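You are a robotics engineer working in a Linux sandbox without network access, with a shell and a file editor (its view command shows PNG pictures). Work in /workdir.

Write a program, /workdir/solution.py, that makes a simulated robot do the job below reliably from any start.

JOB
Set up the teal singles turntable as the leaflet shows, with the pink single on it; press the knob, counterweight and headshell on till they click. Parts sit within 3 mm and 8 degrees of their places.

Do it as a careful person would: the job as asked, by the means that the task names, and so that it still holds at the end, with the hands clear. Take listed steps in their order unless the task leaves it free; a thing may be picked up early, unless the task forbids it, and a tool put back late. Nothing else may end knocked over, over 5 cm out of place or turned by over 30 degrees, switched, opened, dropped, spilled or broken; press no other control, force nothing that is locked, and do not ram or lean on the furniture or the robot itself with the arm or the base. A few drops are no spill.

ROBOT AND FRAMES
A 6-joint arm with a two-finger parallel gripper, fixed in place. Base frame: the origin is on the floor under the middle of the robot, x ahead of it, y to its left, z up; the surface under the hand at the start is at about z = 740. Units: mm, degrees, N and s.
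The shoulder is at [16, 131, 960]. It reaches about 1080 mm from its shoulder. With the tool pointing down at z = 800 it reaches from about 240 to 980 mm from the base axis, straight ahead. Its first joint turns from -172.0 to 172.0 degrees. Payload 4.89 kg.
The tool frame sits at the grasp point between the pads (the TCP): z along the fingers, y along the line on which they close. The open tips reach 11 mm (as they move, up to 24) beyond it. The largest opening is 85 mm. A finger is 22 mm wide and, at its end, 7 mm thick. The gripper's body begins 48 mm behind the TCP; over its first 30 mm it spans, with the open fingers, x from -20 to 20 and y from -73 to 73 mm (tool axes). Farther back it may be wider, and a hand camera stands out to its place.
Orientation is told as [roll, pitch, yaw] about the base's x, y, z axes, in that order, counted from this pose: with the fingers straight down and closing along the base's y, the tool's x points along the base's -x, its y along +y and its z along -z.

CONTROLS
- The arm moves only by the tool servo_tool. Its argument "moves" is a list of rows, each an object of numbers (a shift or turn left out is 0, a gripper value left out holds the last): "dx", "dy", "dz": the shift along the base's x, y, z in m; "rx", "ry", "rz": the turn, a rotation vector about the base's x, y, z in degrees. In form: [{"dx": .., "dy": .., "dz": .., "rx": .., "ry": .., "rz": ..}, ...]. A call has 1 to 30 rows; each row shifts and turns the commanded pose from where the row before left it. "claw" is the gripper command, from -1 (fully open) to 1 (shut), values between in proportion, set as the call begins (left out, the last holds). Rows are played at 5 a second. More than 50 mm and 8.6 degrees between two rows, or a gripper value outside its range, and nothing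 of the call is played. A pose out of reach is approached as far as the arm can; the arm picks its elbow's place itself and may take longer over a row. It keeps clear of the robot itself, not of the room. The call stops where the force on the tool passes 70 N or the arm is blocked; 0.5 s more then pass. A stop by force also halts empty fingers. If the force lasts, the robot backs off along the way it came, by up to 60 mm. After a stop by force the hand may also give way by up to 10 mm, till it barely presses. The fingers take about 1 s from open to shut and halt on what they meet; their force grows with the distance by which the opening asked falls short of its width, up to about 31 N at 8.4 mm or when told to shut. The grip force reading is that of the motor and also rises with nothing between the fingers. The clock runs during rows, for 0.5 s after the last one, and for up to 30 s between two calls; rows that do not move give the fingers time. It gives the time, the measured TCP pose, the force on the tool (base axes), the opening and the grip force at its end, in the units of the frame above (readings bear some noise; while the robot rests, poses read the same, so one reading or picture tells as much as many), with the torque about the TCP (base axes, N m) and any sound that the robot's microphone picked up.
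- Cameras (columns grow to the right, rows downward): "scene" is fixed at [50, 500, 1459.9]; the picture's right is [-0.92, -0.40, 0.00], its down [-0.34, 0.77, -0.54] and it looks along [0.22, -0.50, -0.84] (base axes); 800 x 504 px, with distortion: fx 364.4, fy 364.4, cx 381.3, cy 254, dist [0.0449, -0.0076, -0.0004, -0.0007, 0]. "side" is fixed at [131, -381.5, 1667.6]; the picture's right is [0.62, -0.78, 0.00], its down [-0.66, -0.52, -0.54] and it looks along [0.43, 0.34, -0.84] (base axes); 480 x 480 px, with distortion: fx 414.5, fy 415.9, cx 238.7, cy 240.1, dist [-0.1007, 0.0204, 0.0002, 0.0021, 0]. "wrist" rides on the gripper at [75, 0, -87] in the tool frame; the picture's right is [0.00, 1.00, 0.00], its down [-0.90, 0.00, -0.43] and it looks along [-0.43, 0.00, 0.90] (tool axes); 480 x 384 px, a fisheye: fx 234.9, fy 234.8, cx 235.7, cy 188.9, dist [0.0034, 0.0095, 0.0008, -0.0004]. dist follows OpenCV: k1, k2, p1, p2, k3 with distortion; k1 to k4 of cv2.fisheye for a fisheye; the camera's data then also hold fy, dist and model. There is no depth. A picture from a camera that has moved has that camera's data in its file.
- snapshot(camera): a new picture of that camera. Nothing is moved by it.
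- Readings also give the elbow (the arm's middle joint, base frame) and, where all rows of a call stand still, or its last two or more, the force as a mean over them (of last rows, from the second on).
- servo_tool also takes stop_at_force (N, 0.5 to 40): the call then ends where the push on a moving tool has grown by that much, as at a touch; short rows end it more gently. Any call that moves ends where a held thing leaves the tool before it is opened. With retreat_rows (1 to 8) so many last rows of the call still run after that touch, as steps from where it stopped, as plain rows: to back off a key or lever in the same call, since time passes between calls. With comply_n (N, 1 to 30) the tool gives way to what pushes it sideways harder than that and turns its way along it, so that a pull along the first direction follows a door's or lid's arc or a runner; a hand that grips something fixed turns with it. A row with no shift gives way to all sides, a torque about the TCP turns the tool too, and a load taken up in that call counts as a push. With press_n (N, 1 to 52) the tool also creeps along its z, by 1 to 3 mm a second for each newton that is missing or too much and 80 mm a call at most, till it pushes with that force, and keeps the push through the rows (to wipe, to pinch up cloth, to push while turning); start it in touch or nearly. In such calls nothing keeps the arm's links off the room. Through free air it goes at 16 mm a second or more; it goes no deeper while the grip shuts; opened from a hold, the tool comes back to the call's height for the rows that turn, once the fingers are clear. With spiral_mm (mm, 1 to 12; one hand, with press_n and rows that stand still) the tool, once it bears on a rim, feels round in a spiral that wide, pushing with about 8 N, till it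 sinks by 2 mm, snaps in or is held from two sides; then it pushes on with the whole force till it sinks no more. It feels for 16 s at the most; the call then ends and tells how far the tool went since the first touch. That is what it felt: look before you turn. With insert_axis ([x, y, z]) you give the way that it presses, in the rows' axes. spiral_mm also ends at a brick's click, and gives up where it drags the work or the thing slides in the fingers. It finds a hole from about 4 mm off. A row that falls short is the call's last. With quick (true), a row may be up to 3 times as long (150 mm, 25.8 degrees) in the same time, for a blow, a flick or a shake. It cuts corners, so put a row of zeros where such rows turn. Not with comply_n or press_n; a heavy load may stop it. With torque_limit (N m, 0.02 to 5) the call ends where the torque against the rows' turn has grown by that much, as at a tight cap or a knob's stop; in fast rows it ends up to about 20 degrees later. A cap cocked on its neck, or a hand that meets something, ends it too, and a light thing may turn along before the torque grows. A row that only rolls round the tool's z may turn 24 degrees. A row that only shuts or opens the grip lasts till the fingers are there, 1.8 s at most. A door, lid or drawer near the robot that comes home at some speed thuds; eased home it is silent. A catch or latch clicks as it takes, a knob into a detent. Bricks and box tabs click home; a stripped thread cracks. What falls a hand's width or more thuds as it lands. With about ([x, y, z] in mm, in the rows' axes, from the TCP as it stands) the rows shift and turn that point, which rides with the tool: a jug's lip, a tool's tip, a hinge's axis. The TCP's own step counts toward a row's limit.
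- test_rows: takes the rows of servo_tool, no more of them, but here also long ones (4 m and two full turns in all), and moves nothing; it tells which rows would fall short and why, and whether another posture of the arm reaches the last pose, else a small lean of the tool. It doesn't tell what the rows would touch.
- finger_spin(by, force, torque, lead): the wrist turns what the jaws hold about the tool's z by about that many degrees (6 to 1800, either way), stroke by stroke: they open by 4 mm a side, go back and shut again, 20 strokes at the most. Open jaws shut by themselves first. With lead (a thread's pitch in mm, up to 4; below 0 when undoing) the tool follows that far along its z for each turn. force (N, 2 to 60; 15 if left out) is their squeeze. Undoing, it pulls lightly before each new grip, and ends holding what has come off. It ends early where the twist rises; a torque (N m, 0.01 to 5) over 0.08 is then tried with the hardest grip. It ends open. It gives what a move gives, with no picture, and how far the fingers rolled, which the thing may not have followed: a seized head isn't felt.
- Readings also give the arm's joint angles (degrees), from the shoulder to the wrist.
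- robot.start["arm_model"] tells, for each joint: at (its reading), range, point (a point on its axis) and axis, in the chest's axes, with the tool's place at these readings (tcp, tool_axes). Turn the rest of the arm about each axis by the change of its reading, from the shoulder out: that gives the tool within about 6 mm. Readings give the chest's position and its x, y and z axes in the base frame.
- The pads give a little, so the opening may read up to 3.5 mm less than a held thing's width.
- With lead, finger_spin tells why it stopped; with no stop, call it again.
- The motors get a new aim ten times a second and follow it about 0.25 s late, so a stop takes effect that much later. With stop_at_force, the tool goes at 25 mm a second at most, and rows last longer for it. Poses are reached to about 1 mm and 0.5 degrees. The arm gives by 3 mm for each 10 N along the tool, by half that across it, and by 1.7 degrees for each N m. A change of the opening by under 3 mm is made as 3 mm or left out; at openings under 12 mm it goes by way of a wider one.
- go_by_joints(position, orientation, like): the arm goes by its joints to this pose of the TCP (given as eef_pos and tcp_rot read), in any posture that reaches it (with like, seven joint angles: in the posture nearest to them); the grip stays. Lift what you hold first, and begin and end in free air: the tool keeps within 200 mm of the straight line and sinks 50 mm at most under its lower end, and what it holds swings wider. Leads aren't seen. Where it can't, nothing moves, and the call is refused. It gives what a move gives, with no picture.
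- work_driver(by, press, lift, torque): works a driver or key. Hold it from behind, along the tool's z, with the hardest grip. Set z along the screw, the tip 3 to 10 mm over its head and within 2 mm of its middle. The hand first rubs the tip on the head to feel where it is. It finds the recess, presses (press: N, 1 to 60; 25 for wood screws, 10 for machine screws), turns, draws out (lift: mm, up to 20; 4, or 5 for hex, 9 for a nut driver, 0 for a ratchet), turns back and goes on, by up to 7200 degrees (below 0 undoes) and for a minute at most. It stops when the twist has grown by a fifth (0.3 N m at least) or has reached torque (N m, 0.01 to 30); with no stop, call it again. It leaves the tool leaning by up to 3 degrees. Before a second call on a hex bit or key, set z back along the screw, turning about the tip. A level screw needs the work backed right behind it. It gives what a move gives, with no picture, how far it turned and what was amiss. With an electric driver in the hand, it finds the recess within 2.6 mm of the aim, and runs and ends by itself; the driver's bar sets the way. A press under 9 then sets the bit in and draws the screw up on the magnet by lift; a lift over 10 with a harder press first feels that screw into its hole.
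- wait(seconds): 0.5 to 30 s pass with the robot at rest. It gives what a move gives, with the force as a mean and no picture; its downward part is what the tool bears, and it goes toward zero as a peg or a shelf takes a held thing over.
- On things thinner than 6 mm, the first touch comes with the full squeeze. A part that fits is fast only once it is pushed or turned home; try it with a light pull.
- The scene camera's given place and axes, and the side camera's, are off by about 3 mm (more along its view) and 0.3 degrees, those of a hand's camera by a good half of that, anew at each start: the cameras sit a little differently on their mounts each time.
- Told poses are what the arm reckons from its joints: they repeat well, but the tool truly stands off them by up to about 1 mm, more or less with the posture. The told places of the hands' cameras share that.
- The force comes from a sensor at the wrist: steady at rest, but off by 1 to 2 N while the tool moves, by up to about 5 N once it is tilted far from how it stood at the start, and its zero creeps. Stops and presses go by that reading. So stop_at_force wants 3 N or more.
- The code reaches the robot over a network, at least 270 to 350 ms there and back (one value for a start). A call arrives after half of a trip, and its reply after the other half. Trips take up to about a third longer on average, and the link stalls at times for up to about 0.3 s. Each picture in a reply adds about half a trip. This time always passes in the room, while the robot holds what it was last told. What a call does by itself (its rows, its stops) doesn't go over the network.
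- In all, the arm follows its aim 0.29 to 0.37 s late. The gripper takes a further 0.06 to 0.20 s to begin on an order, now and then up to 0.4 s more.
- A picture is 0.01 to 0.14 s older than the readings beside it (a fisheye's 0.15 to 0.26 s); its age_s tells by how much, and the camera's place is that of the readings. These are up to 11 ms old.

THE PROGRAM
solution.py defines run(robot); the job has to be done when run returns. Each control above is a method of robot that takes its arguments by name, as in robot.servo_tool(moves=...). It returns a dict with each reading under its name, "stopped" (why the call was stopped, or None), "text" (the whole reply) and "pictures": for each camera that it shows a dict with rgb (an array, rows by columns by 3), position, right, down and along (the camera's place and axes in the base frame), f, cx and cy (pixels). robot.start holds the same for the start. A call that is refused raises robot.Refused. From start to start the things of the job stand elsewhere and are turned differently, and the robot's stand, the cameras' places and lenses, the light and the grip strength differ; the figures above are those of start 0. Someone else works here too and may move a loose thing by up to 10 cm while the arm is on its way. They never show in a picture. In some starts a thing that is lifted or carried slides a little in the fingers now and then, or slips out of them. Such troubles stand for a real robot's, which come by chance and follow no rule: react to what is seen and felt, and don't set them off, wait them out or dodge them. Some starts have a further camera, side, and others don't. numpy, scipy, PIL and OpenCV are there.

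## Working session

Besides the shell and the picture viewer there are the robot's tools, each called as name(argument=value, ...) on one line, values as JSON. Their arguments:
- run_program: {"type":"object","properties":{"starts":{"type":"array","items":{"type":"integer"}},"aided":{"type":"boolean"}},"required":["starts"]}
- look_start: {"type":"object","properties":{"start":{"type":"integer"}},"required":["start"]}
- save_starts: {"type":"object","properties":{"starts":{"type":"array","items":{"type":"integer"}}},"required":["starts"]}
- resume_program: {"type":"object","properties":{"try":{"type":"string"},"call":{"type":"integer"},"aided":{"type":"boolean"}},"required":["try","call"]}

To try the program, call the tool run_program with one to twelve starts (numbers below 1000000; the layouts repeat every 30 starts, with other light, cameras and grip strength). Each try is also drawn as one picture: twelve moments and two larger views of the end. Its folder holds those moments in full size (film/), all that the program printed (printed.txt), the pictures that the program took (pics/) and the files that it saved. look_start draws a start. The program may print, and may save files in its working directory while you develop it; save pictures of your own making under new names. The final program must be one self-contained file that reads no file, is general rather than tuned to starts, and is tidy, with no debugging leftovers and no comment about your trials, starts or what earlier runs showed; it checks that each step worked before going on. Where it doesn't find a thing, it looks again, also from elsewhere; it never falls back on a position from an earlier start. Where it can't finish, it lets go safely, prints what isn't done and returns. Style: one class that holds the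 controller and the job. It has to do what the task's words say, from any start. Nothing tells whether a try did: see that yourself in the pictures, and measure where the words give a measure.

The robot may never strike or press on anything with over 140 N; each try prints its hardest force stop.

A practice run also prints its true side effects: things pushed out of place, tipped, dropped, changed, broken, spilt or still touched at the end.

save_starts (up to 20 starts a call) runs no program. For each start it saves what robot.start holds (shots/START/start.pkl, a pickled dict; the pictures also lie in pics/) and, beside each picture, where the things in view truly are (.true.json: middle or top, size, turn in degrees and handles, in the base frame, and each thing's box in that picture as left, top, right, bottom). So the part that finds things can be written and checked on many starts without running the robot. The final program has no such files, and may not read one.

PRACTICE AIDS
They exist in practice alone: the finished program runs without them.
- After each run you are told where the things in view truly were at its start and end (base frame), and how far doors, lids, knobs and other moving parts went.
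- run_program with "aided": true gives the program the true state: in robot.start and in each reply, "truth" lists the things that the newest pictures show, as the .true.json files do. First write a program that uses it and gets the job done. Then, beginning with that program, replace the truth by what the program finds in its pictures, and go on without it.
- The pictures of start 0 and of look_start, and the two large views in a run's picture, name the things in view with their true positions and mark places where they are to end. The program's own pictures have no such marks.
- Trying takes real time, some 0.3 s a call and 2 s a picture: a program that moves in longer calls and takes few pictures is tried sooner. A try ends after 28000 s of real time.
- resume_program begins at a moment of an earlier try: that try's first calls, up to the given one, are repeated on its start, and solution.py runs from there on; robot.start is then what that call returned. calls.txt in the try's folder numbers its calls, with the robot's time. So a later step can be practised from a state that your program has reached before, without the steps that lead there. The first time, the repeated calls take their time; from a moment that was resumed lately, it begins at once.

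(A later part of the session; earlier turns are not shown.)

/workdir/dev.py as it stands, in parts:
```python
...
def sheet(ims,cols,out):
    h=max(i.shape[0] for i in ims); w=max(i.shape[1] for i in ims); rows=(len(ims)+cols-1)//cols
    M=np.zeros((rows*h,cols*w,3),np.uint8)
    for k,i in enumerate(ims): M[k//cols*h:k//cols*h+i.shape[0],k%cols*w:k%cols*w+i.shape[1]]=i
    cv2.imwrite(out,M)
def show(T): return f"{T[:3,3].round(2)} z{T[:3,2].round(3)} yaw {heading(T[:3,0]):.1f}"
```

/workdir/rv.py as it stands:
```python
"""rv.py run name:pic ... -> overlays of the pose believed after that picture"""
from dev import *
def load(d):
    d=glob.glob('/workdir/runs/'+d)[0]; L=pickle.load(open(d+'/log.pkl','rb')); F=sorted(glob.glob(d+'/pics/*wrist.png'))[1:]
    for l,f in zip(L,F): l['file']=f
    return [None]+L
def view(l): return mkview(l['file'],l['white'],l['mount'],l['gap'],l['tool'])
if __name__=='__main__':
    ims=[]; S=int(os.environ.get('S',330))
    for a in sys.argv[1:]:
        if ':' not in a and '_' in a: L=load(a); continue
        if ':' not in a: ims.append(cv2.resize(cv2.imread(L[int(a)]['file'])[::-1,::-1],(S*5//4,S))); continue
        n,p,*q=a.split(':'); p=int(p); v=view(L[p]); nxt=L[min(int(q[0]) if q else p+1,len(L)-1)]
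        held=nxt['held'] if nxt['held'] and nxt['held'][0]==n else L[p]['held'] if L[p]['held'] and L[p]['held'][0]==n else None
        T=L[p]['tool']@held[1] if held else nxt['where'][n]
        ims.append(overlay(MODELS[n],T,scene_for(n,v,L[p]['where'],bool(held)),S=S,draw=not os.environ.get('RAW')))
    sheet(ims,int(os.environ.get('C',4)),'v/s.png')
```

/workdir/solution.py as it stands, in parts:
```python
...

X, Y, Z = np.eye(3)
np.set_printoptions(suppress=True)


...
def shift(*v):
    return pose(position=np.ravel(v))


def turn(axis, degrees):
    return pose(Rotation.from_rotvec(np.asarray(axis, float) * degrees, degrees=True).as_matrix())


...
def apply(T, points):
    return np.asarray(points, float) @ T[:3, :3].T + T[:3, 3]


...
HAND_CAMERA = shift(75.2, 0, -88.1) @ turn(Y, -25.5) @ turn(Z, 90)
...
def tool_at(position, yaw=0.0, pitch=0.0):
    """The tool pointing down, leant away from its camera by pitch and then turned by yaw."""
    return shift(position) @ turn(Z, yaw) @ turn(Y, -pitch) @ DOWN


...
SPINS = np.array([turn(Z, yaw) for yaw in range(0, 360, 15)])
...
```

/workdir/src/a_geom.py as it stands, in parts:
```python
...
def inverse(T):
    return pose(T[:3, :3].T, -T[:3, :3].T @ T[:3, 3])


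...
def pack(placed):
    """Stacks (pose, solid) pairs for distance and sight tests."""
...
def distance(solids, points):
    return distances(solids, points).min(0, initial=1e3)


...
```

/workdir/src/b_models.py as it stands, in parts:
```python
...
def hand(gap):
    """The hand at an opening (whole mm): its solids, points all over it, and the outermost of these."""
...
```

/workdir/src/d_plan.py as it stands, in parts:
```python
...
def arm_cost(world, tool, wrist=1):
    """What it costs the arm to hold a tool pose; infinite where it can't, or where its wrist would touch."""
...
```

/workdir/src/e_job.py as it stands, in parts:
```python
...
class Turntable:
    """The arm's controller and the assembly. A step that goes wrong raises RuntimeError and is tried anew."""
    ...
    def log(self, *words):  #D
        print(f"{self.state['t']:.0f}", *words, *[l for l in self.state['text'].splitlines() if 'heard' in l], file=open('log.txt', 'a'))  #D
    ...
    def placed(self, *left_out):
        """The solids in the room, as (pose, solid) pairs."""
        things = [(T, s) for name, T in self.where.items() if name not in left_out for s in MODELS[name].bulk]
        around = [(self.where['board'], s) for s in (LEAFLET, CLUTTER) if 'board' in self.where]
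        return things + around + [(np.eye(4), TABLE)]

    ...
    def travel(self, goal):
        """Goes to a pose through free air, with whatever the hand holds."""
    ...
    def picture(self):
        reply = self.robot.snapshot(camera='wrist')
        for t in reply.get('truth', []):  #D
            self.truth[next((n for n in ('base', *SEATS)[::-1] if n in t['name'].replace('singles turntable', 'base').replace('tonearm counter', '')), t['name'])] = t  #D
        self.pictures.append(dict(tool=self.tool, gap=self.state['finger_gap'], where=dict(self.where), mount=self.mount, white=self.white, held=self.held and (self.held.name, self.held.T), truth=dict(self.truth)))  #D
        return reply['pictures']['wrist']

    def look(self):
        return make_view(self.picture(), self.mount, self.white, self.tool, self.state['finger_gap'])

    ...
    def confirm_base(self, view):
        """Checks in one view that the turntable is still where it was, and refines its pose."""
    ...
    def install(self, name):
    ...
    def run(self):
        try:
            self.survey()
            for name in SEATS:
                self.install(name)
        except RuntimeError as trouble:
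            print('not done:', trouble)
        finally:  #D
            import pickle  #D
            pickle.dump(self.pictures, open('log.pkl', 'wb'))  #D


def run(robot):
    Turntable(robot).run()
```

run_program(starts=[0,12,1], aided=true)

```text
start 0: the program ran to its end; ended at 595 s after 275 calls; force stops 0; side effects: none; picture: runs/012_start0/film.png
truly, at the start (base frame, mm): singles turntable middle [718.0, 38.0, 794.0], turned -5.0 degrees; spindle hub middle [625.0, 405.0, 782.0], turned -90.0 degrees; drive wheel middle [618.0, 463.0, 755.0], turned -141.0 degrees; small platter middle [770.0, 335.0, 758.0], turned -82.0 degrees; centre adapter middle [572.0, 212.0, 756.0], turned -32.0 degrees; pink vinyl single middle [772.0, -250.0, 796.0], turned -90.0 degrees; short tonearm middle [609.0, -393.0, 752.0], turned 98.0 degrees; red headshell middle [580.0, -254.0, 758.0], turned -10.0 degrees; tonearm counterweight middle [582.0, -155.0, 763.0], turned 0.0 degrees; cream speed knob middle [511.0, -304.0, 748.0], turned -46.0 degrees
truly, at the end (base frame, mm): singles turntable middle [718.0, 38.0, 794.0], turned -5.0 degrees; spindle hub middle [678.0, 41.0, 796.0], turned -118.0 degrees; drive wheel middle [683.0, 96.0, 795.0], turned -138.0 degrees; small platter middle [678.0, 41.0, 802.0], turned -5.0 degrees; centre adapter middle [678.0, 41.0, 816.0], turned -37.0 degrees; pink vinyl single middle [772.0, -250.0, 796.0], turned -90.0 degrees; short tonearm middle [813.0, 38.0, 824.0], turned -5.0 degrees; red headshell middle [580.0, -254.0, 758.0], turned -10.0 degrees; tonearm counterweight middle [820.0, 110.0, 832.0], turned -116.0 degrees; cream speed knob middle [769.0, -53.0, 798.0], turned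 -21.0 degrees
not done: the weight was not found

start 12: the program ran to its end; ended at 708 s after 323 calls; force stops 0; side effects: none; picture: runs/012_start12/film.png
truly, at the start (base frame, mm): singles turntable middle [640.0, 50.0, 794.0], turned -90.0 degrees; spindle hub middle [589.0, 457.0, 778.0], turned -5.0 degrees; drive wheel middle [486.0, 364.0, 753.0], turned 67.0 degrees; small platter middle [720.0, 335.0, 758.0], turned -82.0 degrees; centre adapter middle [586.0, 341.0, 756.0], turned 126.0 degrees; pink vinyl single middle [722.0, -250.0, 796.0], turned -90.0 degrees; short tonearm middle [594.0, -167.0, 762.0], turned -177.0 degrees; red headshell middle [530.0, -254.0, 758.0], turned -10.0 degrees; tonearm counterweight middle [532.0, -155.0, 763.0], turned 0.0 degrees; cream speed knob middle [565.0, -333.0, 758.0], turned 59.0 degrees; beige felt board middle [660.0, 50.0, 770.0], turned -90.0 degrees
truly, at the end (base frame, mm): singles turntable middle [649.0, 48.0, 794.0], turned -87.0 degrees; spindle hub middle [647.0, 88.0, 796.0], turned -19.0 degrees; drive wheel middle [702.0, 91.0, 795.0], turned 65.0 degrees; small platter middle [647.0, 88.0, 802.0], turned -87.0 degrees; centre adapter middle [647.0, 88.0, 816.0], turned 98.0 degrees; pink vinyl single middle [640.0, 90.0, 821.0], turned -100.0 degrees; short tonearm middle [663.0, -45.0, 824.0], turned -88.0 degrees; red headshell middle [566.0, -48.0, 798.0], turned -88.0 degrees; tonearm counterweight middle [735.0, -42.0, 832.0], turned -91.0 degrees; cream speed knob middle [567.0, -15.0, 798.0], turned 108.0 degrees; beige felt board middle [660.0, 50.0, 770.0], turned -90.0 degrees; turntable leaflet middle [966.0, 40.0, 873.0], turned -90.0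 degrees

start 1: the program ran to its end; ended at 593 s after 263 calls; force stops 0; side effects: sp head is still touched; picture: runs/012_start1/film.png
truly, at the start (base frame, mm): singles turntable middle [753.0, 47.0, 794.0], turned 177.0 degrees; spindle hub middle [697.0, 545.0, 763.0], turned -15.0 degrees; drive wheel middle [560.0, 342.0, 745.0], turned -80.0 degrees; small platter middle [820.0, 385.0, 758.0], turned -82.0 degrees; centre adapter middle [586.0, 208.0, 755.0], turned 58.0 degrees; pink vinyl single middle [822.0, -200.0, 796.0], turned -90.0 degrees; short tonearm middle [678.0, -154.0, 762.0], turned -177.0 degrees; red headshell middle [630.0, -204.0, 758.0], turned -10.0 degrees; tonearm counterweight middle [632.0, -105.0, 763.0], turned 0.0 degrees; cream speed knob middle [692.0, -281.0, 758.0], turned 41.0 degrees; beige felt board middle [760.0, 100.0, 770.0], turned -90.0 degrees
truly, at the end (base frame, mm): singles turntable middle [752.0, 51.0, 794.0], turned 176.0 degrees; spindle hub middle [792.0, 48.0, 796.0], turned -85.0 degrees; drive wheel middle [788.0, -7.0, 795.0], turned -44.0 degrees; small platter middle [792.0, 47.0, 802.0], turned -4.0 degrees; centre adapter middle [792.0, 48.0, 816.0], turned 64.0 degrees; pink vinyl single middle [822.0, -200.0, 796.0], turned -90.0 degrees; short tonearm middle [657.0, 50.0, 823.0], turned 177.0 degrees; red headshell middle [663.0, 157.0, 829.0], turned 177.0 degrees; tonearm counterweight middle [653.0, -21.0, 832.0], turned 172.0 degrees; cream speed knob middle [701.0, 141.0, 798.0], turned 82.0 degrees; beige felt board middle [760.0, 100.0, 770.0], turned -90.0 degrees; turntable leaflet middle [1059.0, 118.0, 873.0], turned -89.0 degrees
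not done: the tonearm has moved
```

```bash
cd /workdir && sed -n '/plan knob/,$p' runs/012_start12/log.txt | cut -c1-200 | grep -v -E '^(joint|chest|elbow|wrist_t|grip_f|tcp_rot|eef)'; echo; sed -n '/== adapter/,$p' runs/012_start0/log.txt | cut -c1-200| grep -v -E '^(joint|chest|elbow|wrist_t|grip_f|tcp_rot|eef)'; echo;  sed -n '/== tonearm/,$p' runs/012_start1/log.txt | cut -c1-200| grep -v -E '^(joint|chest|elbow|wrist_t|grip_f|tcp_rot|eef)'
```

```text
264 plan knob 0.9 w22 tilts [2, 0]
270   confirm knob p38 by [-0.1  0.1 -0. ] [ 0. -0.  0.] t0.59 e0.36 sh1.00
281   gap 21.6 for 22 force [0.4, 0.0, -0.1] off [-0.8 -0.5  0.3]
286   hold knob p39 by [ 0.5 -0.   0.1] [ 0.  0. -0.] t0.55 e0.22 sh1.00
286   confirm base p39 by [-0.3  0.   0. ] [ 0. -0. -0.] e0.56 n129
292   short 0.7 off [ 0.  -0.2  0.7] [-1.1, 0.1, 4.9] 
294   pressed 8 0.5 off [ 0.  -0.2  0.5] [-1.5, 0.4, 7.7]
296   pressed 12 0.3 off [ 0.  -0.2  0.3] [-3.1, 0.7, 12.8]
297   pressed 16 -0.7 off [ 0.   0.2 -0.7] [-3.6, 1.3, 14.3] heard: snap
313   knob p42 at [553.5  -7.8 798.1] tilt 1 s2.4 t0.27 e0.57 1.0/0.62 1.0/0.62 1.0/0.59 err [-0.5  0.2  0.1] tt0
313 == knob misfit [0.4 0.8] [-0.   0.  -0.4]
328   adapter p45 at [585.6 341.2 756.2] tilt 0 s3.5 t0.79 e0.55 1.0/0.61 1.0/0.55 1.0/0.60 err [-0.4  0.2  0.2] tt0
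328 plan adapter 2.9 w37.4 tilts [0, 0]
337   confirm adapter p46 by [-0.2 -0.3 -0. ] [ 0. -0.  0.] t0.76 e0.44 sh1.00
344   gap 37.2 for 37.4 force [0.0, -0.2, 0.0] off [-0.2  0.   0.3]
348   hold adapter p47 by [-0.2 -0.2  0.2] [-0.   0.6  0. ] t0.37 e0.40 sh1.00
348   confirm base p47 by [ 0.2 -0.3  0.1] [-0. -0.  0.] e0.62 n399
358   short -0.3 off [ 0.4  0.  -0.3] [-0.5, 0.1, 2.8] 
373   adapter p50 at [640.1  90.  815.9] tilt 0 s3.3 t0.60 e0.57 1.0/0.60 1.0/0.63 1.0/0.60 err [ 0.1  0.  -0.1] tt0
373 == adapter misfit [1.  0.3] [-0.2  0.5 -0.9]
388   tonearm p53 at [ 593.2 -167.3  762.2] tilt 14 s2.9 t0.67 e0.43 0.9/0.55 0.9/0.45 1.0/0.40 err [-0.8 -0.3  0.2] tt13
388 plan tonearm 0.5 w21.0 tilts [4, 10]
402   confirm tonearm p54 by [ 0.2  0.3 -0. ] [-0.   0.   0.1] t0.77 e0.30 sh1.00
411   gap 22.1 for 21.0 force [-0.3, -0.1, -0.5] off [0.2 0.1 0.1]
417   hold tonearm p55 by [ 0.5 -0.1  0.2] [-0.   0.5  0.1] t0.27 e0.26 sh0.98
417   confirm base p55 by [-0.6  0.2  0. ] [ 0.  -0.   0.1] e0.64 n577
428   short -0.3 off [-0.  -0.2 -0.3] [-1.0, 0.1, 3.7] 
444   tonearm p58 at [647.1 -45.3 821.8] tilt 1 s2.2 t0.03 e0.46 1.0/0.52 1.0/0.45 0.9/0.48 err [-0.9 -0.3 -0.2] tt0
444 == tonearm misfit [0.4 0.5] [ 0.5 -0.  -0.2]
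454   weight p61 at [ 530.  -203.8  763. ] tilt 90 s1.2 t0.23 e0.35 1.0/0.38 1.0/0.41 1.0/0.35 err [-0.   0.2 -0. ] tt90
469   weight p64 at [ 530.2 -203.9  762.8] tilt 90 s1.7 t0.32 e0.40 1.0/0.40 1.0/0.45 1.0/0.43 err [ 0.2  0.1 -0.2] tt90
469 plan weight 0.5 w25.6 tilts [1, 1]
479   confirm weight p65 by [0.2 0.3 0. ] [ 0. -0.  0.] t0.24 e0.30 sh1.00
490   gap 25.7 for 25.6 force [-0.1, -0.1, -0.4] off [ 0.1 -0.6  0.6]
497   hold weight p66 by [ 1.1 -0.1  0.1] [-0.   0.2 -0. ] t-0.56 e0.48 sh1.00
497   confirm tonearm p66 by [-0.2 -0.1  0. ] [ 0.  -0.   0.1] t0.38 e0.35 sh0.67
507    stopped: stopped in row 21: the force on the tool changed by as much as was asked; the commanded pose now lies on the row's line, as far along as the tool got [0.4, 0.5, -1.1] heard: snap
507   short 0.1 off [0.1 0.3 1.5] [0.4, 0.5, -1.1]  heard: snap
523   weight p69 at [719.7 -44.8 832.3] tilt 91 s0.9 t-0.28 e0.46 1.0/0.38 0.8/0.56 0.9/0.54 err [-0.3  0.2  0.3] tt92
534   weight p72 at [719.8 -44.9 832.2] tilt 91 s1.4 t-0.21 e0.52 1.0/0.57 0.9/0.55 0.9/0.53 err [-0.2  0.1  0.2] tt92
534 == weight misfit [2.1 1.3] [-0.2  0.8  1.9]
547   headshell p75 at [ 529.4 -254.3  758.5] tilt 1 s2.0 t0.66 e0.43 1.0/0.43 1.0/0.46 1.0/0.49 err [-0.6 -0.3  0.5] tt90
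547 plan headshell 0.5 w15.8 tilts [1, 1]
554   confirm headshell p76 by [-0.2 -0.5 -0. ] [ 0. -0.  0.] t0.69 e0.37 sh1.00
565   gap 16.1 for 15.8 force [-0.4, 0.4, -0.6] off [ 0.3  0.2 -0.6]
571   hold headshell p77 by [-0.6 -0.2 -0.1] [-0.   0.3 -0. ] t0.13 e0.28 sh1.00
571   confirm tonearm p77 by [-0.1 -0.1  0. ] [ 0.  -0.   0.1] t-0.29 e0.07 sh0.18
579    stopped: stopped in row 8: the force on the tool changed by as much as was asked; the commanded pose now lies on the row's line, as far along as the tool got [-0.9, 0.3, -0.7]
579   short 6.7 off [-6.7  0.1 -0.4] [-0.9, 0.3, -0.7] 
596   spiral 5.1 off [-5.1 -0.  -1.4] t: 596.2
wrist_force: [-8.6, 0.5, 0.0]
mean force: [-8.14, 0.36, -0.38]
finger_gap: 16.1
the tool went since the first touch: [1.5, 0.1, -0.8]
598   pressed 8 5.0 off [-5.   0.6 -2. ] [-6.9, 0.2, -0.1]
599   pressed 12 4.4 off [-4.4 -0.  -2.1] [-9.9, 0.1, 0.1]
601   pressed 16 2.4 off [-2.4 -0.1 -1.4] [-10.3, 0.4, 0.5]
602   pressed 20 -1.9 off [ 1.9 -0.4 -1.6] [-9.9, -0.9, 0.0]
604   pressed 25 -8.5 off [ 8.5 -0.9 -1.5] [-10.7, -1.5, 1.6]
620   headshell p80 at [565.1 -48.  798.6] tilt 0 s1.8 t0.47 e0.45 1.0/0.45 1.0/0.54 1.0/0.44 err [-0.9  0.   0.6] tt90
620 == headshell misfit [31.1  1.7] [  1.3   6.2 -30.4]
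636   single p83 at [ 722.2 -249.8  795.9] tilt 0 s3.8 t0.80 e0.72 1.0/0.78 1.0/0.76 1.0/0.75 err [-0.8  0.2 -0.1] tt0
636 plan single namespace(pick=namespace(cost=np.float64(1.500008619345527), yaw=-10, pitch=14, wrist=-1, roll=90), place=namespace(cost=np.float64(0.24067448035190253), yaw=-20, pitch=3, wrist=-1, ro
648   confirm single p84 by [0.9 0.2 0. ] [-0. -0. -0.] t0.68 e0.57 sh0.84
665   gap 3.1 force [0.4, -0.9, -0.1] off [-0.3 -0.1 -0.2]
668   gap 1.9 force [0.0, -1.5, -1.3]
673   hold single p87 by [-0. -0. -0.] [ 0.5 -0.  -0.6] t0.33 e0.51 sh0.80
682   gap 1.9 force [-1.0, -0.8, 0.4] off [-0.4 -0.7  0. ]
707   single p92 at [639.4  89.6 817.6] tilt 5 s1.1 t0.42 e0.28 1.0/0.32 1.0/0.31 1.0/0.25 err [-0.6 -0.4 -3.4] tt9
707 == single misfit [6.4 5.3] [0.4 0.5 6.4]

373 == adapter misfit [1.2 0.4] [ 0.   0.4 -1.2]
387   tonearm p53 at [ 608.9 -392.5  751.8] tilt 13 s2.4 t0.47 e0.38 0.9/0.42 1.0/0.41 1.0/0.40 err [-0.1  0.5 -0.2] tt13
387 plan tonearm 0.6 w21.0 tilts [3, 10]
398   confirm tonearm p54 by [ 0.1  0.  -0. ] [ 0.  -0.  -0.3] t0.26 e0.33 sh1.00
408   gap 22.0 for 21.0 force [-0.8, -0.1, 0.3] off [ 0.6 -0.3 -0. ]
416   hold tonearm p55 by [ 0.1  0.1 -0.2] [ 0.1 -0.2 -0.2] t0.19 e0.29 sh1.00
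416   confirm base p55 by [0.3 0.4 0.1] [-0.  0.  0.] e0.51 n512
426   short -0.9 off [ 0.  -0.3 -0.9] [-0.9, -0.3, 1.8] 
440   tonearm p58 at [812.8  38.3 821.6] tilt 0 s1.7 t-0.03 e0.40 1.0/0.42 1.0/0.41 1.0/0.47 err [-0.2  0.3 -0.4] tt0
440 == tonearm misfit [0.7 0.4] [ 0.1  0.  -0.7]
454   weight p61 at [ 581.3 -154.9  762.7] tilt 90 s2.0 t0.81 e0.34 1.0/0.42 1.0/0.31 1.0/0.36 err [-0.7  0.1 -0.3] tt90
454 plan weight 0.7 w25.6 tilts [0, 0]
463   confirm weight p62 by [ 0.3  0.5 -0. ] [-0.  0. -0.] t0.34 e0.28 sh1.00
474   gap 26.1 for 25.6 force [0.2, 0.2, -0.1] off [-0.5 -0.1 -0.1]
483   hold weight p63 by [ 0.   0.1 -0.2] [-0.   0.4 -0. ] t-0.21 e0.43 sh1.00
483   confirm tonearm p63 by [-0.4 -0.7  0. ] [ 0.  -0.  -0.2] t0.41 e0.37 sh0.68
493    stopped: stopped in row 22: the force on the tool changed by as much as was asked; the commanded pose now lies on the row's line, as far along as the tool got [-0.5, 0.9, -1.0] heard: snap
493   short 0.6 off [0.4 0.5 0.9] [-0.5, 0.9, -1.0]  heard: snap
510   weight p66 at [819.  110.2 832.2] tilt 92 s0.6 t-0.18 e0.37 1.0/0.35 1.0/0.32 0.9/0.53 err [-1.   0.2  0.2] tt93
521   weight p69 at [819.1 110.2 831.9] tilt 92 s1.0 t-0.20 e0.43 0.9/0.57 0.9/0.51 1.0/0.32 err [-0.9  0.2 -0.1] tt93
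548   weight p76 at [ 869.1 -604.   751.9] tilt 114 s-0.3 t0.12 e0.11 1.0/0.12 1.0/0.12 err [  49.1 -714.   -80.1] tt93
553   weight p78 at [ 850.8 -608.3  742.8] tilt 44 s0.5 t0.18 e0.28 1.0/0.10 1.0/0.51 err [  30.8 -718.3  -89.2] tt93
594   weight p86 at [ 821.3 -591.2  757.9] tilt 42 s0.7 t0.27 e0.43 0.0/0.00 1.0/0.51 0.0/0.00 err [   1.3 -701.2  -74.1] tt93

461 == tonearm misfit [0.6 0.9] [0.4 0.4 0.5]
477   weight p61 at [ 631.8 -105.   763.1] tilt 90 s2.0 t0.44 e0.42 1.0/0.37 1.0/0.48 1.0/0.49 err [-0.2 -0.   0.1] tt90
477 plan weight 0.7 w25.6 tilts [1, 1]
487   confirm weight p62 by [0.1 0.2 0. ] [ 0. -0. -0.] t0.32 e0.31 sh1.00
498   gap 26.1 for 25.6 force [0.1, -0.3, 1.3] off [ 0.3  0.6 -0.8]
506   hold weight p63 by [-0.4 -0.  -0.2] [ 0.   0.6 -0. ] t-0.17 e0.45 sh1.00
506   confirm tonearm p63 by [0. 0. 0.] [-0.  -0.  -0.1] t0.05 e0.33 sh0.57
516   short -0.3 off [ 0.3  0.3 -0.3] [0.7, -3.4, 0.1] 
518   pressed 8 -0.4 off [ 0.3  0.4 -0.3] [0.2, -7.1, 0.6]
519   pressed 12 -1.6 off [ 0.2  1.6 -0.1] [-0.4, -9.6, 0.8]
521   pressed 16 -2.6 off [0.2 2.6 0.7] [-1.5, -11.1, 1.8]
523   pressed 20 -6.8 off [-0.   6.8  0.6] [-2.9, -12.7, 3.3]
541   weight p66 at [652.4 -23.2 833.7] tilt 102 s0.1 t0.15 e0.19 0.8/0.19 1.0/0.06 1.0/0.35 err [-0.6 -2.2  1.7] tt89
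552   weight p69 at [652.6 -21.3 832.4] tilt 90 s2.0 t0.17 e0.51 0.9/0.58 1.0/0.50 0.9/0.55 err [-0.4 -0.3  0.4] tt89
552 == weight misfit [5.7 1.1] [ 1.3  1.1 -5.5]
564   headshell p72 at [ 629.6 -204.1  758.8] tilt 2 s2.4 t0.68 e0.48 1.0/0.54 1.0/0.50 1.0/0.50 err [-0.4 -0.1  0.8] tt90
564 plan headshell 0.5 w15.8 tilts [2, 1]
574   confirm headshell p73 by [0.  0.1 0. ] [-0. -0.  0.] t0.74 e0.41 sh1.00
583   gap 16.0 for 15.8 force [0.4, -0.5, 1.5] off [-0.2 -0.1 -0.3]
592   hold headshell p74 by [0.4 0.2 0.1] [-0.   0.2 -0. ] t0.50 e0.32 sh1.00
592   confirm tonearm p74 by [-0.7 -0.   0. ] [ 0.  -0.  -0.1] t0.39 e0.14 sh0.34
```

```bash
cd /workdir && python - <<'E'
from rv import *
for d,p0,p1 in (('012_start0',62,63),('012_start12',65,66),('012_start1',62,63)):
    L=load(d); A=L[p0]['where']['weight']; B=L[p1]['tool']@L[p1]['held'][1]; base=L[p1]['where']['base']
    print(d,'leading end pointed at start to',(A[:3,:3]@(B[:3,:3].T@(-base[:3,1]))).round(2), show(A), show(L[p0]['tool']))
    W=L[p1+1]['where']; print((inverse(W['tonearm'])@L[p1+1]['where']['weight'])[:3,3], show(inverse(base)@W['tonearm']))
E
RAW=1 C=6 S=300 python rv.py 012_start0 weight:59:62 weight:60:62 weight:61:62 weight:64:67 weight:65:67 weight:66:67 012_start12 weight:62:65 weight:63:65 weight:64:65 weight:70:73 weight:71:73 weight:72:73 012_start1 weight:59:62 weight:60:62 weight:61:62 weight:67:70 weight:68:70 weight:69:70
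```

```text
012_start0 leading end pointed at start to [ 0.  1. -0.] [ 581.34 -154.9   762.68] z[-0.01 -1.    0.  ] yaw -0.6 [ 580.9 -155.1  830.6] z[ 0.01 -0.   -1.  ] yaw 89.6
[ 0.  29.  31.5] [94.76 49.35 10.32] z[ 0. -0.  1.] yaw -0.5
012_start12 leading end pointed at start to [ 0.04  1.   -0.01] [ 530.16 -203.88  762.76] z[-0.04 -1.    0.01] yaw -2.5 [ 529.2 -202.6  829. ] z[ 0.02 -0.01 -1.  ] yaw 87.6
[-0.  29.  31.5] [95.58 49.77 10.79] z[-0.01 -0.    1.  ] yaw 0.1
012_start1 leading end pointed at start to [ 0.   -1.    0.01] [ 631.83 -105.02  763.1 ] z[ 0.01  1.   -0.  ] yaw -0.2 [ 631.7 -105.3  830.5] z[-0.01 -0.01 -1.  ] yaw 89.6
[-0.  29.  31.5] [95.4  50.4  11.48] z[-0.01 -0.01  1.  ] yaw -0.0
```

View /workdir/v/s.png

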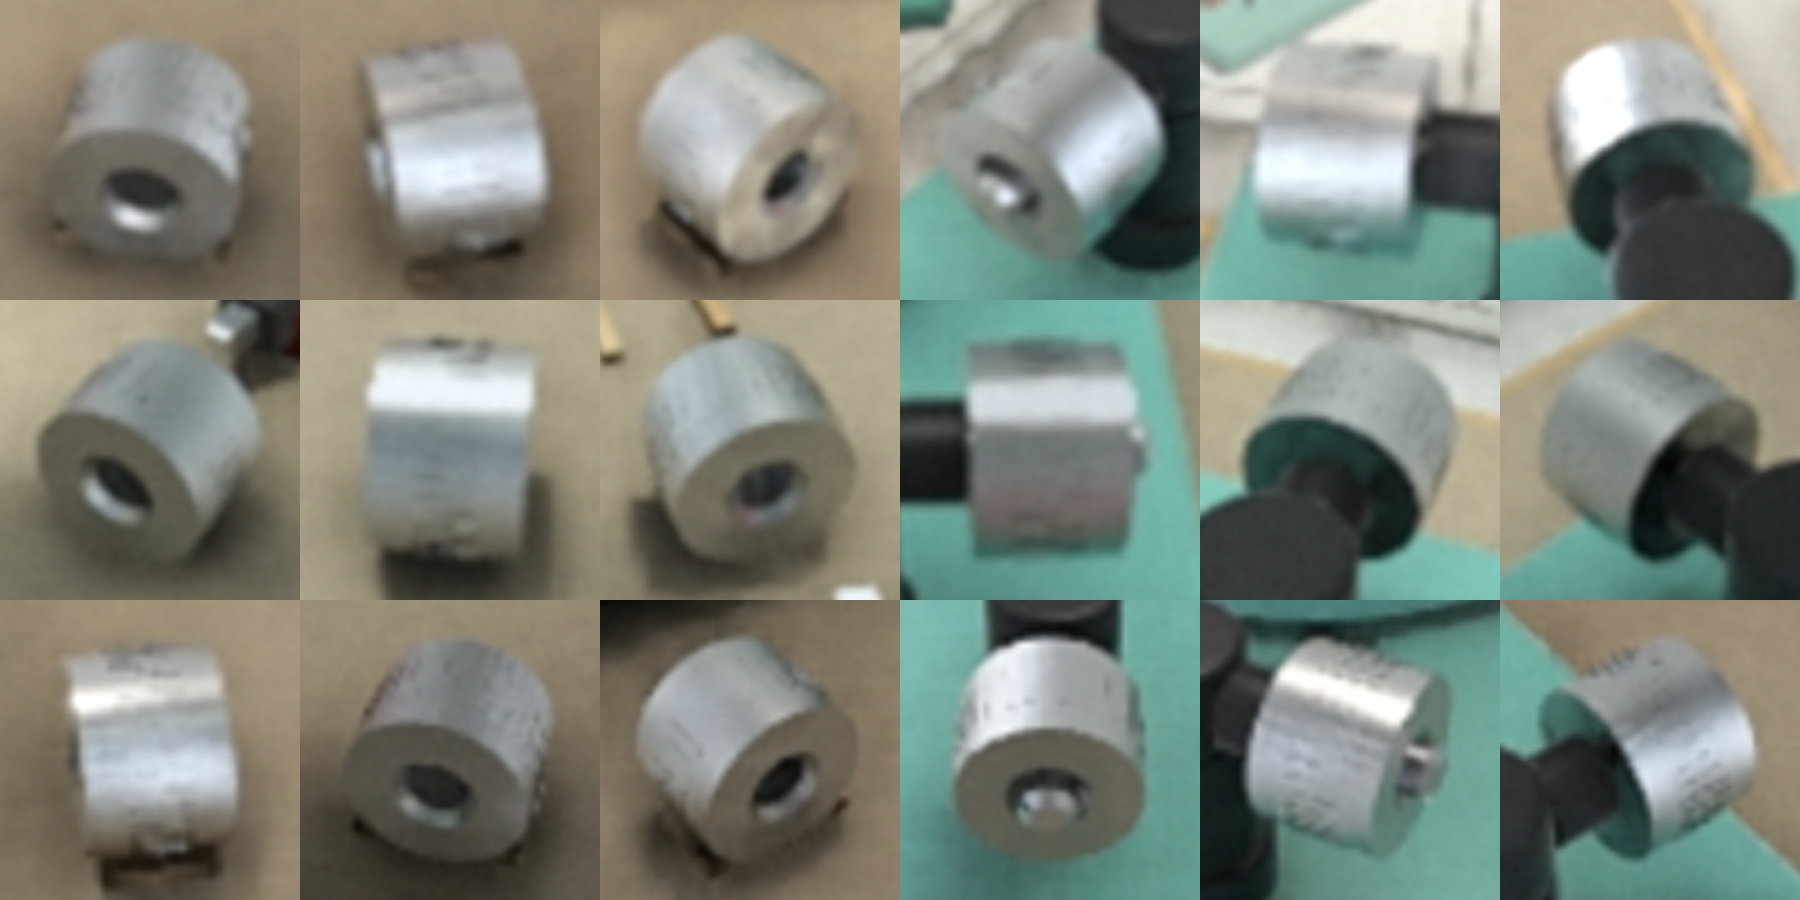

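```bash
cd /workdir && cat > build.py <<'E'
"""build.py [final] | [resume RUN PIC [extra.py]]"""
import glob,sys,re,pickle
s=''.join(open(f).read() for f in sorted(glob.glob('/workdir/src/[a-e]_*.py')))
if 'final' in sys.argv: s=''.join(l for l in s.splitlines(True) if not l.rstrip().endswith('#D'))
else: s=s.replace('X, Y, Z = np.eye(3)\n','X, Y, Z = np.eye(3)\nnp.set_printoptions(suppress=True)\n')
if 'resume' in sys.argv:
    d=glob.glob('/workdir/runs/'+sys.argv[2])[0]; p=int(sys.argv[3]); L=pickle.load(open(d+'/log.pkl','rb'))
    snaps=[l.split()[0] for l in open(d+'/calls.txt') if 'snapshot' in l]; off=len(snaps)-len(L)
    st=L[min(p,len(L)-1)]; print('call',snaps[p-1+off],'offset',off,st.get('fitted'))
    s+=f'''
import pickle
def run(robot):
    j=Turntable(robot); st=pickle.loads({pickle.dumps({k:st.get(k) for k in ('where','mount','white','fitted')})!r})
    j.where,j.mount,j.white=st['where'],st['mount'],st['white']; j.fitted=st['fitted'] or []
    j.state=robot.wait(seconds=0.5)
    try: experiment(j)
    finally: pickle.dump(j.pictures, open('log.pkl', 'wb'))
'''+(open(sys.argv[4]).read() if len(sys.argv)>4 else 'def experiment(j):\n    j.survey=lambda: None\n    j.run()\n')
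compile(s,'s','exec'); open('/workdir/solution.py','w').write(s); print(len(s.splitlines()),'lines')
E
sed -i 's/mount=self.mount, white=self.white, held/mount=self.mount, white=self.white, fitted=list(self.fitted), held/' src/e_job.py
cat > x1.py <<'E'
def experiment(j):
    global alike
    j.fitted=['wheel','hub','platter','knob','adapter','tonearm']
    old=alike
    alike=lambda n: SPINS if n=='weight' else old(n)
    j.install('headshell')
    j.locate('tonearm')
    j.confirm_base(j.look())
    T=j.where['weight']
    for yaw in (-90,90):
        P=tool_at((0,0,0),yaw,35); P=shift(T[:3,3]-apply(P@HAND_CAMERA,(0,25,100)))@P
        try: j.travel(P); j.look()
        except RuntimeError as e: j.log(e)
    loc=j.locate
    def locate(n):
        loc(n)
        if n=='weight' and j.where[n][2,3]<780 and j.where[n][1,2]>0: j.where[n]=j.where[n]@turn(X,180)
    j.locate=locate
    j.install('weight')
    j.locate('tonearm')
    j.confirm_base(j.look())
    j.install('single')
E
python build.py resume 012_start1 58 x1.py
```

```text
call 206 offset 0 None
1507 lines
```

resume_program(try="012_start1", call=206, aided=true)

```text
start 1: the program ran to its end; ended at 709 s after 112 calls; force stops 1, the hardest at 70 N; side effects: none; picture: runs/013_start1/film.png
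truly, at the start (base frame, mm): singles turntable middle [753.0, 47.0, 794.0], turned 177.0 degrees; spindle hub middle [697.0, 545.0, 763.0], turned -15.0 degrees; drive wheel middle [560.0, 342.0, 745.0], turned -80.0 degrees; small platter middle [820.0, 385.0, 758.0], turned -82.0 degrees; centre adapter middle [586.0, 208.0, 755.0], turned 58.0 degrees; pink vinyl single middle [822.0, -200.0, 796.0], turned -90.0 degrees; short tonearm middle [678.0, -154.0, 762.0], turned -177.0 degrees; red headshell middle [630.0, -204.0, 758.0], turned -10.0 degrees; tonearm counterweight middle [632.0, -105.0, 763.0], turned 0.0 degrees; cream speed knob middle [692.0, -281.0, 758.0], turned 41.0 degrees; beige felt board middle [760.0, 100.0, 770.0], turned -90.0 degrees
truly, at the end (base frame, mm): singles turntable middle [753.0, 47.0, 794.0], turned 177.0 degrees; spindle hub middle [793.0, 45.0, 796.0], turned -84.0 degrees; drive wheel middle [790.0, -10.0, 795.0], turned -42.0 degrees; small platter middle [793.0, 45.0, 802.0], turned -3.0 degrees; centre adapter middle [793.0, 45.0, 816.0], turned 66.0 degrees; pink vinyl single middle [793.0, 45.0, 811.0], turned -70.0 degrees; short tonearm middle [658.0, 44.0, 822.0], turned 177.0 degrees; red headshell middle [662.0, 132.0, 829.0], turned 177.0 degrees; tonearm counterweight middle [654.0, -27.0, 833.0], turned -2.0 degrees; cream speed knob middle [700.0, 136.0, 798.0], turned 83.0 degrees; beige felt board middle [760.0, 100.0, 770.0], turned -90.0 degrees; turntable leaflet middle [1059.0, 118.0, 873.0], turned -89.0 degrees
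```

```bash
cd /workdir && cat runs/013_start1/log.txt | cut -c1-220 | grep -v -E '^(joint|chest|elbow|wrist_t|grip_f|tcp_rot|eef)'; ls runs/013_start1/pics | head -5
```

```text
473   headshell p3 at [ 629.8 -204.4  758.6] tilt 2 s2.4 t0.67 e0.48 1.0/0.51 1.0/0.52 1.0/0.51 err [-0.2 -0.4  0.6] tt90
473 plan headshell 0.5 w15.8 tilts [2, 1]
484   confirm headshell p4 by [-0.2  0.1  0. ] [ 0.  -0.   0.1] t0.73 e0.41 sh1.00
495   gap 16.0 for 15.8 force [-0.1, -0.9, 1.1] off [0.3 0.2 0.4]
504   hold headshell p5 by [0.4 0.3 0.1] [ 0.   0.3 -0. ] t0.51 e0.29 sh1.00
504   confirm tonearm p5 by [-0.3 -0.4  0. ] [ 0.  -0.  -0.1] t0.55 e0.29 sh0.34
512   short 0.4 off [-0.2  0.4  0.1] [1.7, 4.5, 3.2]  heard: snap
530   headshell p8 at [661.5 132.5 829.6] tilt 2 s1.7 t0.50 e0.45 1.0/0.46 0.9/0.46 0.8/0.56 err [0.5 0.5 0.6] tt90
530 == headshell misfit [1.1 1.5] [-0.2 -0.9  0.3]
543   tonearm p11 at [657.6  43.8 821.8] tilt 1 s2.5 t0.20 e0.45 1.0/0.47 1.0/0.46 1.0/0.50 err [ 0.6 -0.2 -0.2] tt0
543   confirm base p12 by [-0.1 -0.5 -0. ] [-0.   0.  -0.1] e0.56 n815
552    stopped: stopped in row 29: the force on the tool passed its limit at 70 N (the readings are from after the stop); the commanded pose is now the measured one [0.8, -0.3, 1.5]
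552 the arm stopped: stopped in row 29: the force on the tool passed its limit at 70 N (the readings are from after the stop); the commanded pose is now the measured one
579   weight p16 at [ 632.  -105.   763.1] tilt 91 s1.9 t0.45 e0.41 1.0/0.39 1.0/0.47 1.0/0.46 err [ 0.  -0.   0.1] tt90
579 plan weight 0.8 w25.6 tilts [1, 1]
589   confirm weight p17 by [-0.1  0.2 -0. ] [0.  0.  0.1] t0.31 e0.35 sh1.00
598   gap 26.1 for 25.6 force [0.5, -0.3, 1.6] off [0.1 0.2 0.1]
601   hold weight p18 by [-0.1  0.2 -0.2] [0.  0.9 0. ] t-0.52 e0.52 sh1.00
601   confirm tonearm p18 by [1.2 0.4 0. ] [-0.   0.   0.5] t0.40 e0.38 sh0.67
611   short -0.3 off [-0.9  0.3  0.5] [0.7, -4.8, 0.8]  heard: snap
626   weight p21 at [654.6 -27.3 833.1] tilt 90 s1.9 t0.19 e0.51 0.9/0.59 1.0/0.48 1.0/0.57 err [ 0.6 -0.3  0.1] tt90
626 == weight misfit [1.1 1.1] [1.  0.3 0.3]
636   tonearm p24 at [658.2  44.2 822. ] tilt 1 s1.9 t0.22 e0.41 0.8/0.47 0.9/0.46 0.9/0.41 err [0.2 0.2 0. ] tt0
636   confirm base p25 by [0.4 0.3 0. ] [-0.   0.  -0.2] e0.48 n823
652   single p28 at [ 822.3 -200.   796.2] tilt 0 s4.1 t0.85 e0.75 1.0/0.80 1.0/0.79 1.0/0.80 err [0.3 0.  0.2] tt0
652 plan single namespace(pick=namespace(cost=np.float64(1.135004916333055), yaw=60, pitch=8, wrist=1, roll=90), place=namespace(cost=np.float64(0.9027579039218462), yaw=80, pitch=9, wrist=1, roll=90), cost=np.float64(2.
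662   confirm single p29 by [0.5 1.  0.1] [-0.  0.  0.] t0.63 e0.58 sh0.86
676   gap 2.3 force [-0.9, -0.4, 3.4] off [ 0.4 -0.1 -0. ]
678   gap 2.0 force [-0.9, -0.3, 2.4]
682   hold single p32 by [0.  0.5 0. ] [ 0.3 -0.  -0.4] t0.18 e0.49 sh1.00
688   gap 2.3 force [-0.6, -0.2, 3.6] off [0.3 0.1 0.7]
708   single p37 at [792.9  45.  811. ] tilt 0 s3.8 t0.80 e0.73 1.0/0.76 1.0/0.78 1.0/0.78 err [-0.1 -0.  -0. ] tt0
708 == single misfit [0.1 0.1] [-0.1  0.   0. ]
241_wrist.json
241_wrist.png
244_wrist.json
244_wrist.png
246_wrist.json
```

View /workdir/runs/013_start1/film.png

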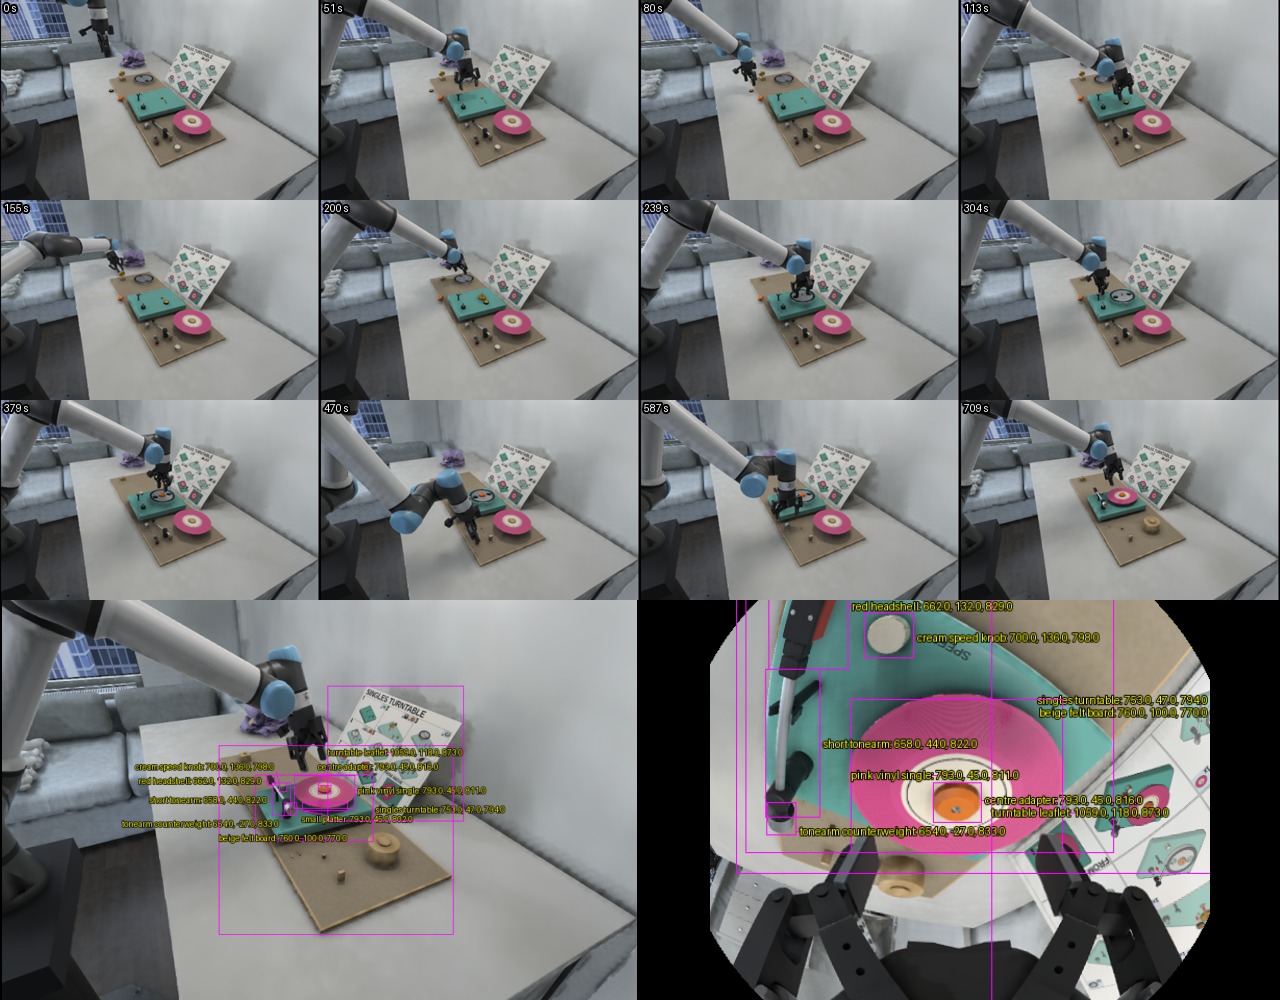

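```bash
cd /workdir && cat > x2.py <<'E'
def experiment(j):
    j.locate('weight')
    T=j.where['weight']; W=pack(j.placed())
    for yaw in (-90,90,0):
      for pitch,d,off in ((0,110,30),(-15,100,40),(-25,100,55)):
        for far in range(0,80,6):
          P=tool_at((0,0,0),yaw,pitch); P=P@turn(Z,0); P=shift(T[:3,3]-apply(P@HAND_CAMERA,(0,0,d+far-20)))@P
          if distance(W,apply(P,hand(85).points)).min()>7 and arm_cost(W,P)<2: j.travel(P); j.look(); j.log(yaw,pitch,d+far-20,len(j.pictures)); break
    B=j.where['board']
    for y in (120,0,-120):
      for z in (120,):
        t=apply(B,(186+z*.5/.87*1.0+30,y,z))
        P=tool_at((0,0,0),0,45); P=shift(t-apply(P@HAND_CAMERA,(0,0,230)))@P
        if distance(W,apply(P,hand(85).points)).min()>7 and arm_cost(W,P)<2: j.travel(P); j.look(); j.log('leaf',len(j.pictures))
E
python build.py resume 012_start1 58 x2.py
```

```text
call 206 offset 0 None
1499 lines
```

resume_program(try="012_start1", call=206)

```text
start 1: the program ran to its end; ended at 526 s after 30 calls; force stops 0; side effects: none; picture: runs/014_start1/film.png
truly, at the start (base frame, mm): singles turntable middle [753.0, 47.0, 794.0], turned 177.0 degrees; spindle hub middle [697.0, 545.0, 763.0], turned -15.0 degrees; drive wheel middle [560.0, 342.0, 745.0], turned -80.0 degrees; small platter middle [820.0, 385.0, 758.0], turned -82.0 degrees; centre adapter middle [586.0, 208.0, 755.0], turned 58.0 degrees; pink vinyl single middle [822.0, -200.0, 796.0], turned -90.0 degrees; short tonearm middle [678.0, -154.0, 762.0], turned -177.0 degrees; red headshell middle [630.0, -204.0, 758.0], turned -10.0 degrees; tonearm counterweight middle [632.0, -105.0, 763.0], turned 0.0 degrees; cream speed knob middle [692.0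, -281.0, 758.0], turned 41.0 degrees; beige felt board middle [760.0, 100.0, 770.0], turned -90.0 degrees
truly, at the end (base frame, mm): singles turntable middle [753.0, 47.0, 794.0], turned 177.0 degrees; small platter middle [793.0, 45.0, 802.0], turned -3.0 degrees; centre adapter middle [792.0, 45.0, 816.0], turned 65.0 degrees; pink vinyl single middle [822.0, -200.0, 796.0], turned -90.0 degrees; short tonearm middle [657.0, 44.0, 822.0], turned 177.0 degrees; red headshell middle [630.0, -204.0, 758.0], turned -10.0 degrees; tonearm counterweight middle [632.0, -105.0, 763.0], turned 0.0 degrees; cream speed knob middle [699.0, 136.0, 798.0], turned 83.0 degrees; turntable leaflet middle [1059.0, 118.0, 873.0], turned -89.0 degrees; beige felt board middle [760.0, 100.0, 770.0], turned -90.0 degrees
```

```bash
cd /workdir && cat runs/014_start1/log.txt | cut -c1-100; RAW=1 C=3 S=420 python rv.py 014_start1 weight:4 weight:5 weight:6 weight:7 weight:8 weight:9 weight:10 weight:11 weight:12
```

```text
478   weight p3 at [ 631.9 -105.2  763. ] tilt 90 s2.0 t0.47 e0.41 1.0/0.39 1.0/0.48 1.0/0.45 
487 -90 0 114 4
490 -90 -15 122 5
492 -90 -25 128 6
501 90 0 114 7
505 90 -15 140 8
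507 90 -25 152 9
513 0 0 150 10
516 0 -15 158 11
520 leaf 12
523 leaf 13
525 leaf 14
```

View /workdir/v/s.png

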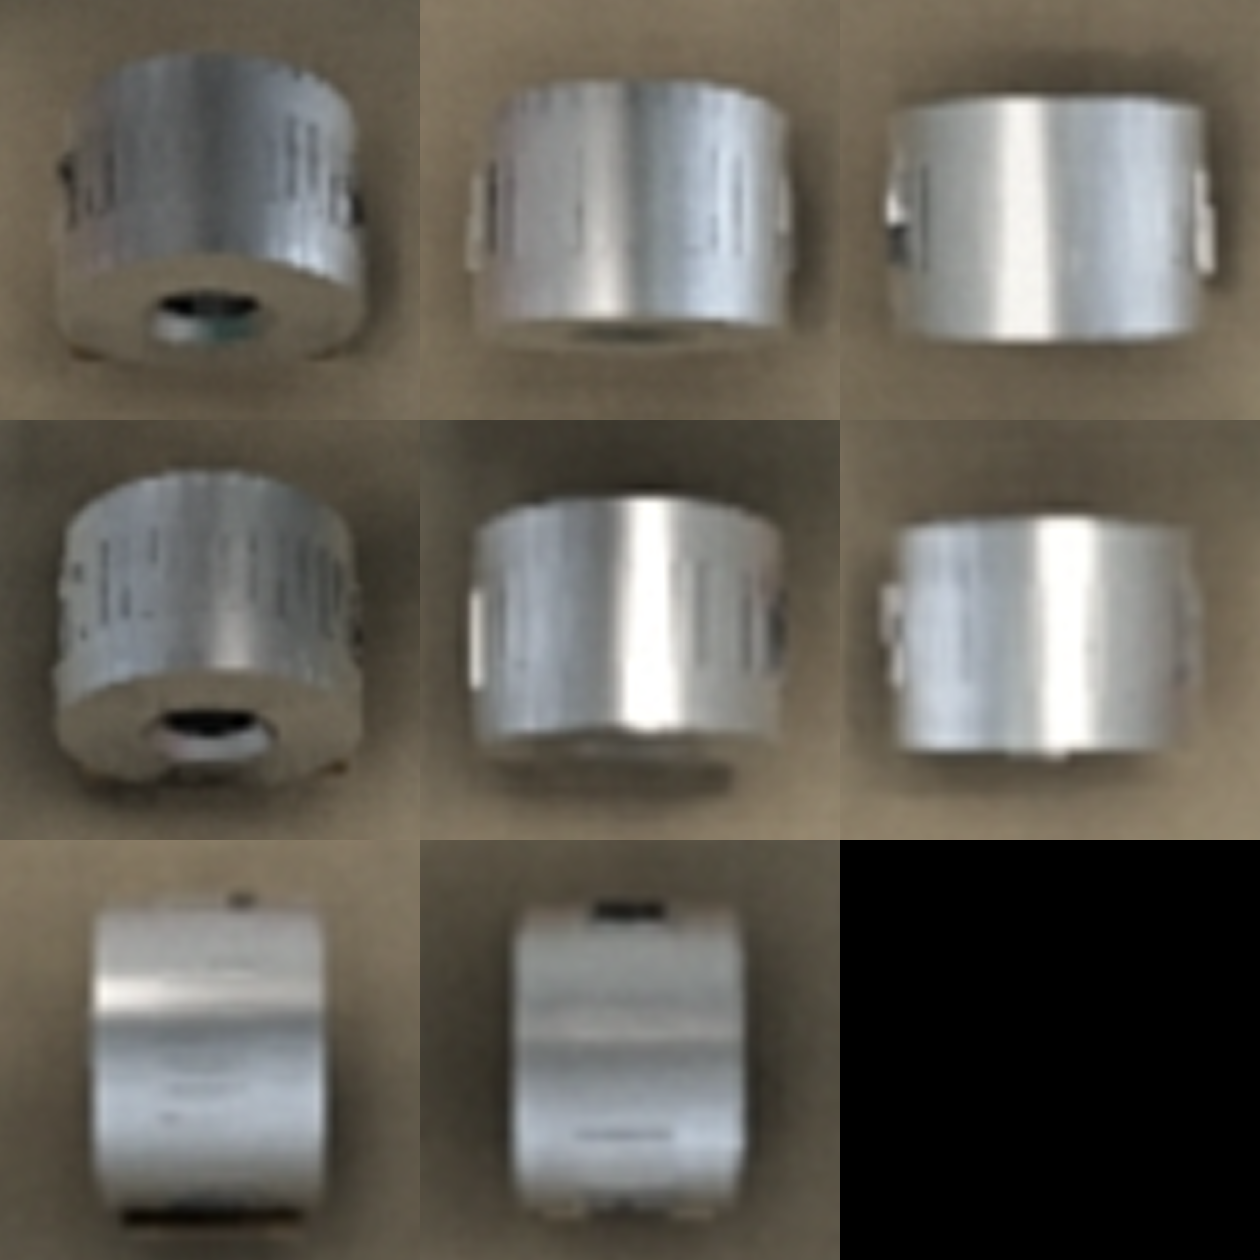

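```bash
cd /workdir && python - <<'E'
from rv import *
L=load('014_start1')
ims=[cv2.resize(cv2.imread(L[p]['file'])[::-1,::-1][100:384,60:420],None,fx=2.6,fy=2.6,interpolation=cv2.INTER_CUBIC) for p in (12,14)]
sheet(ims,2,'v/s.png')
E
```

```text
(no output)
```

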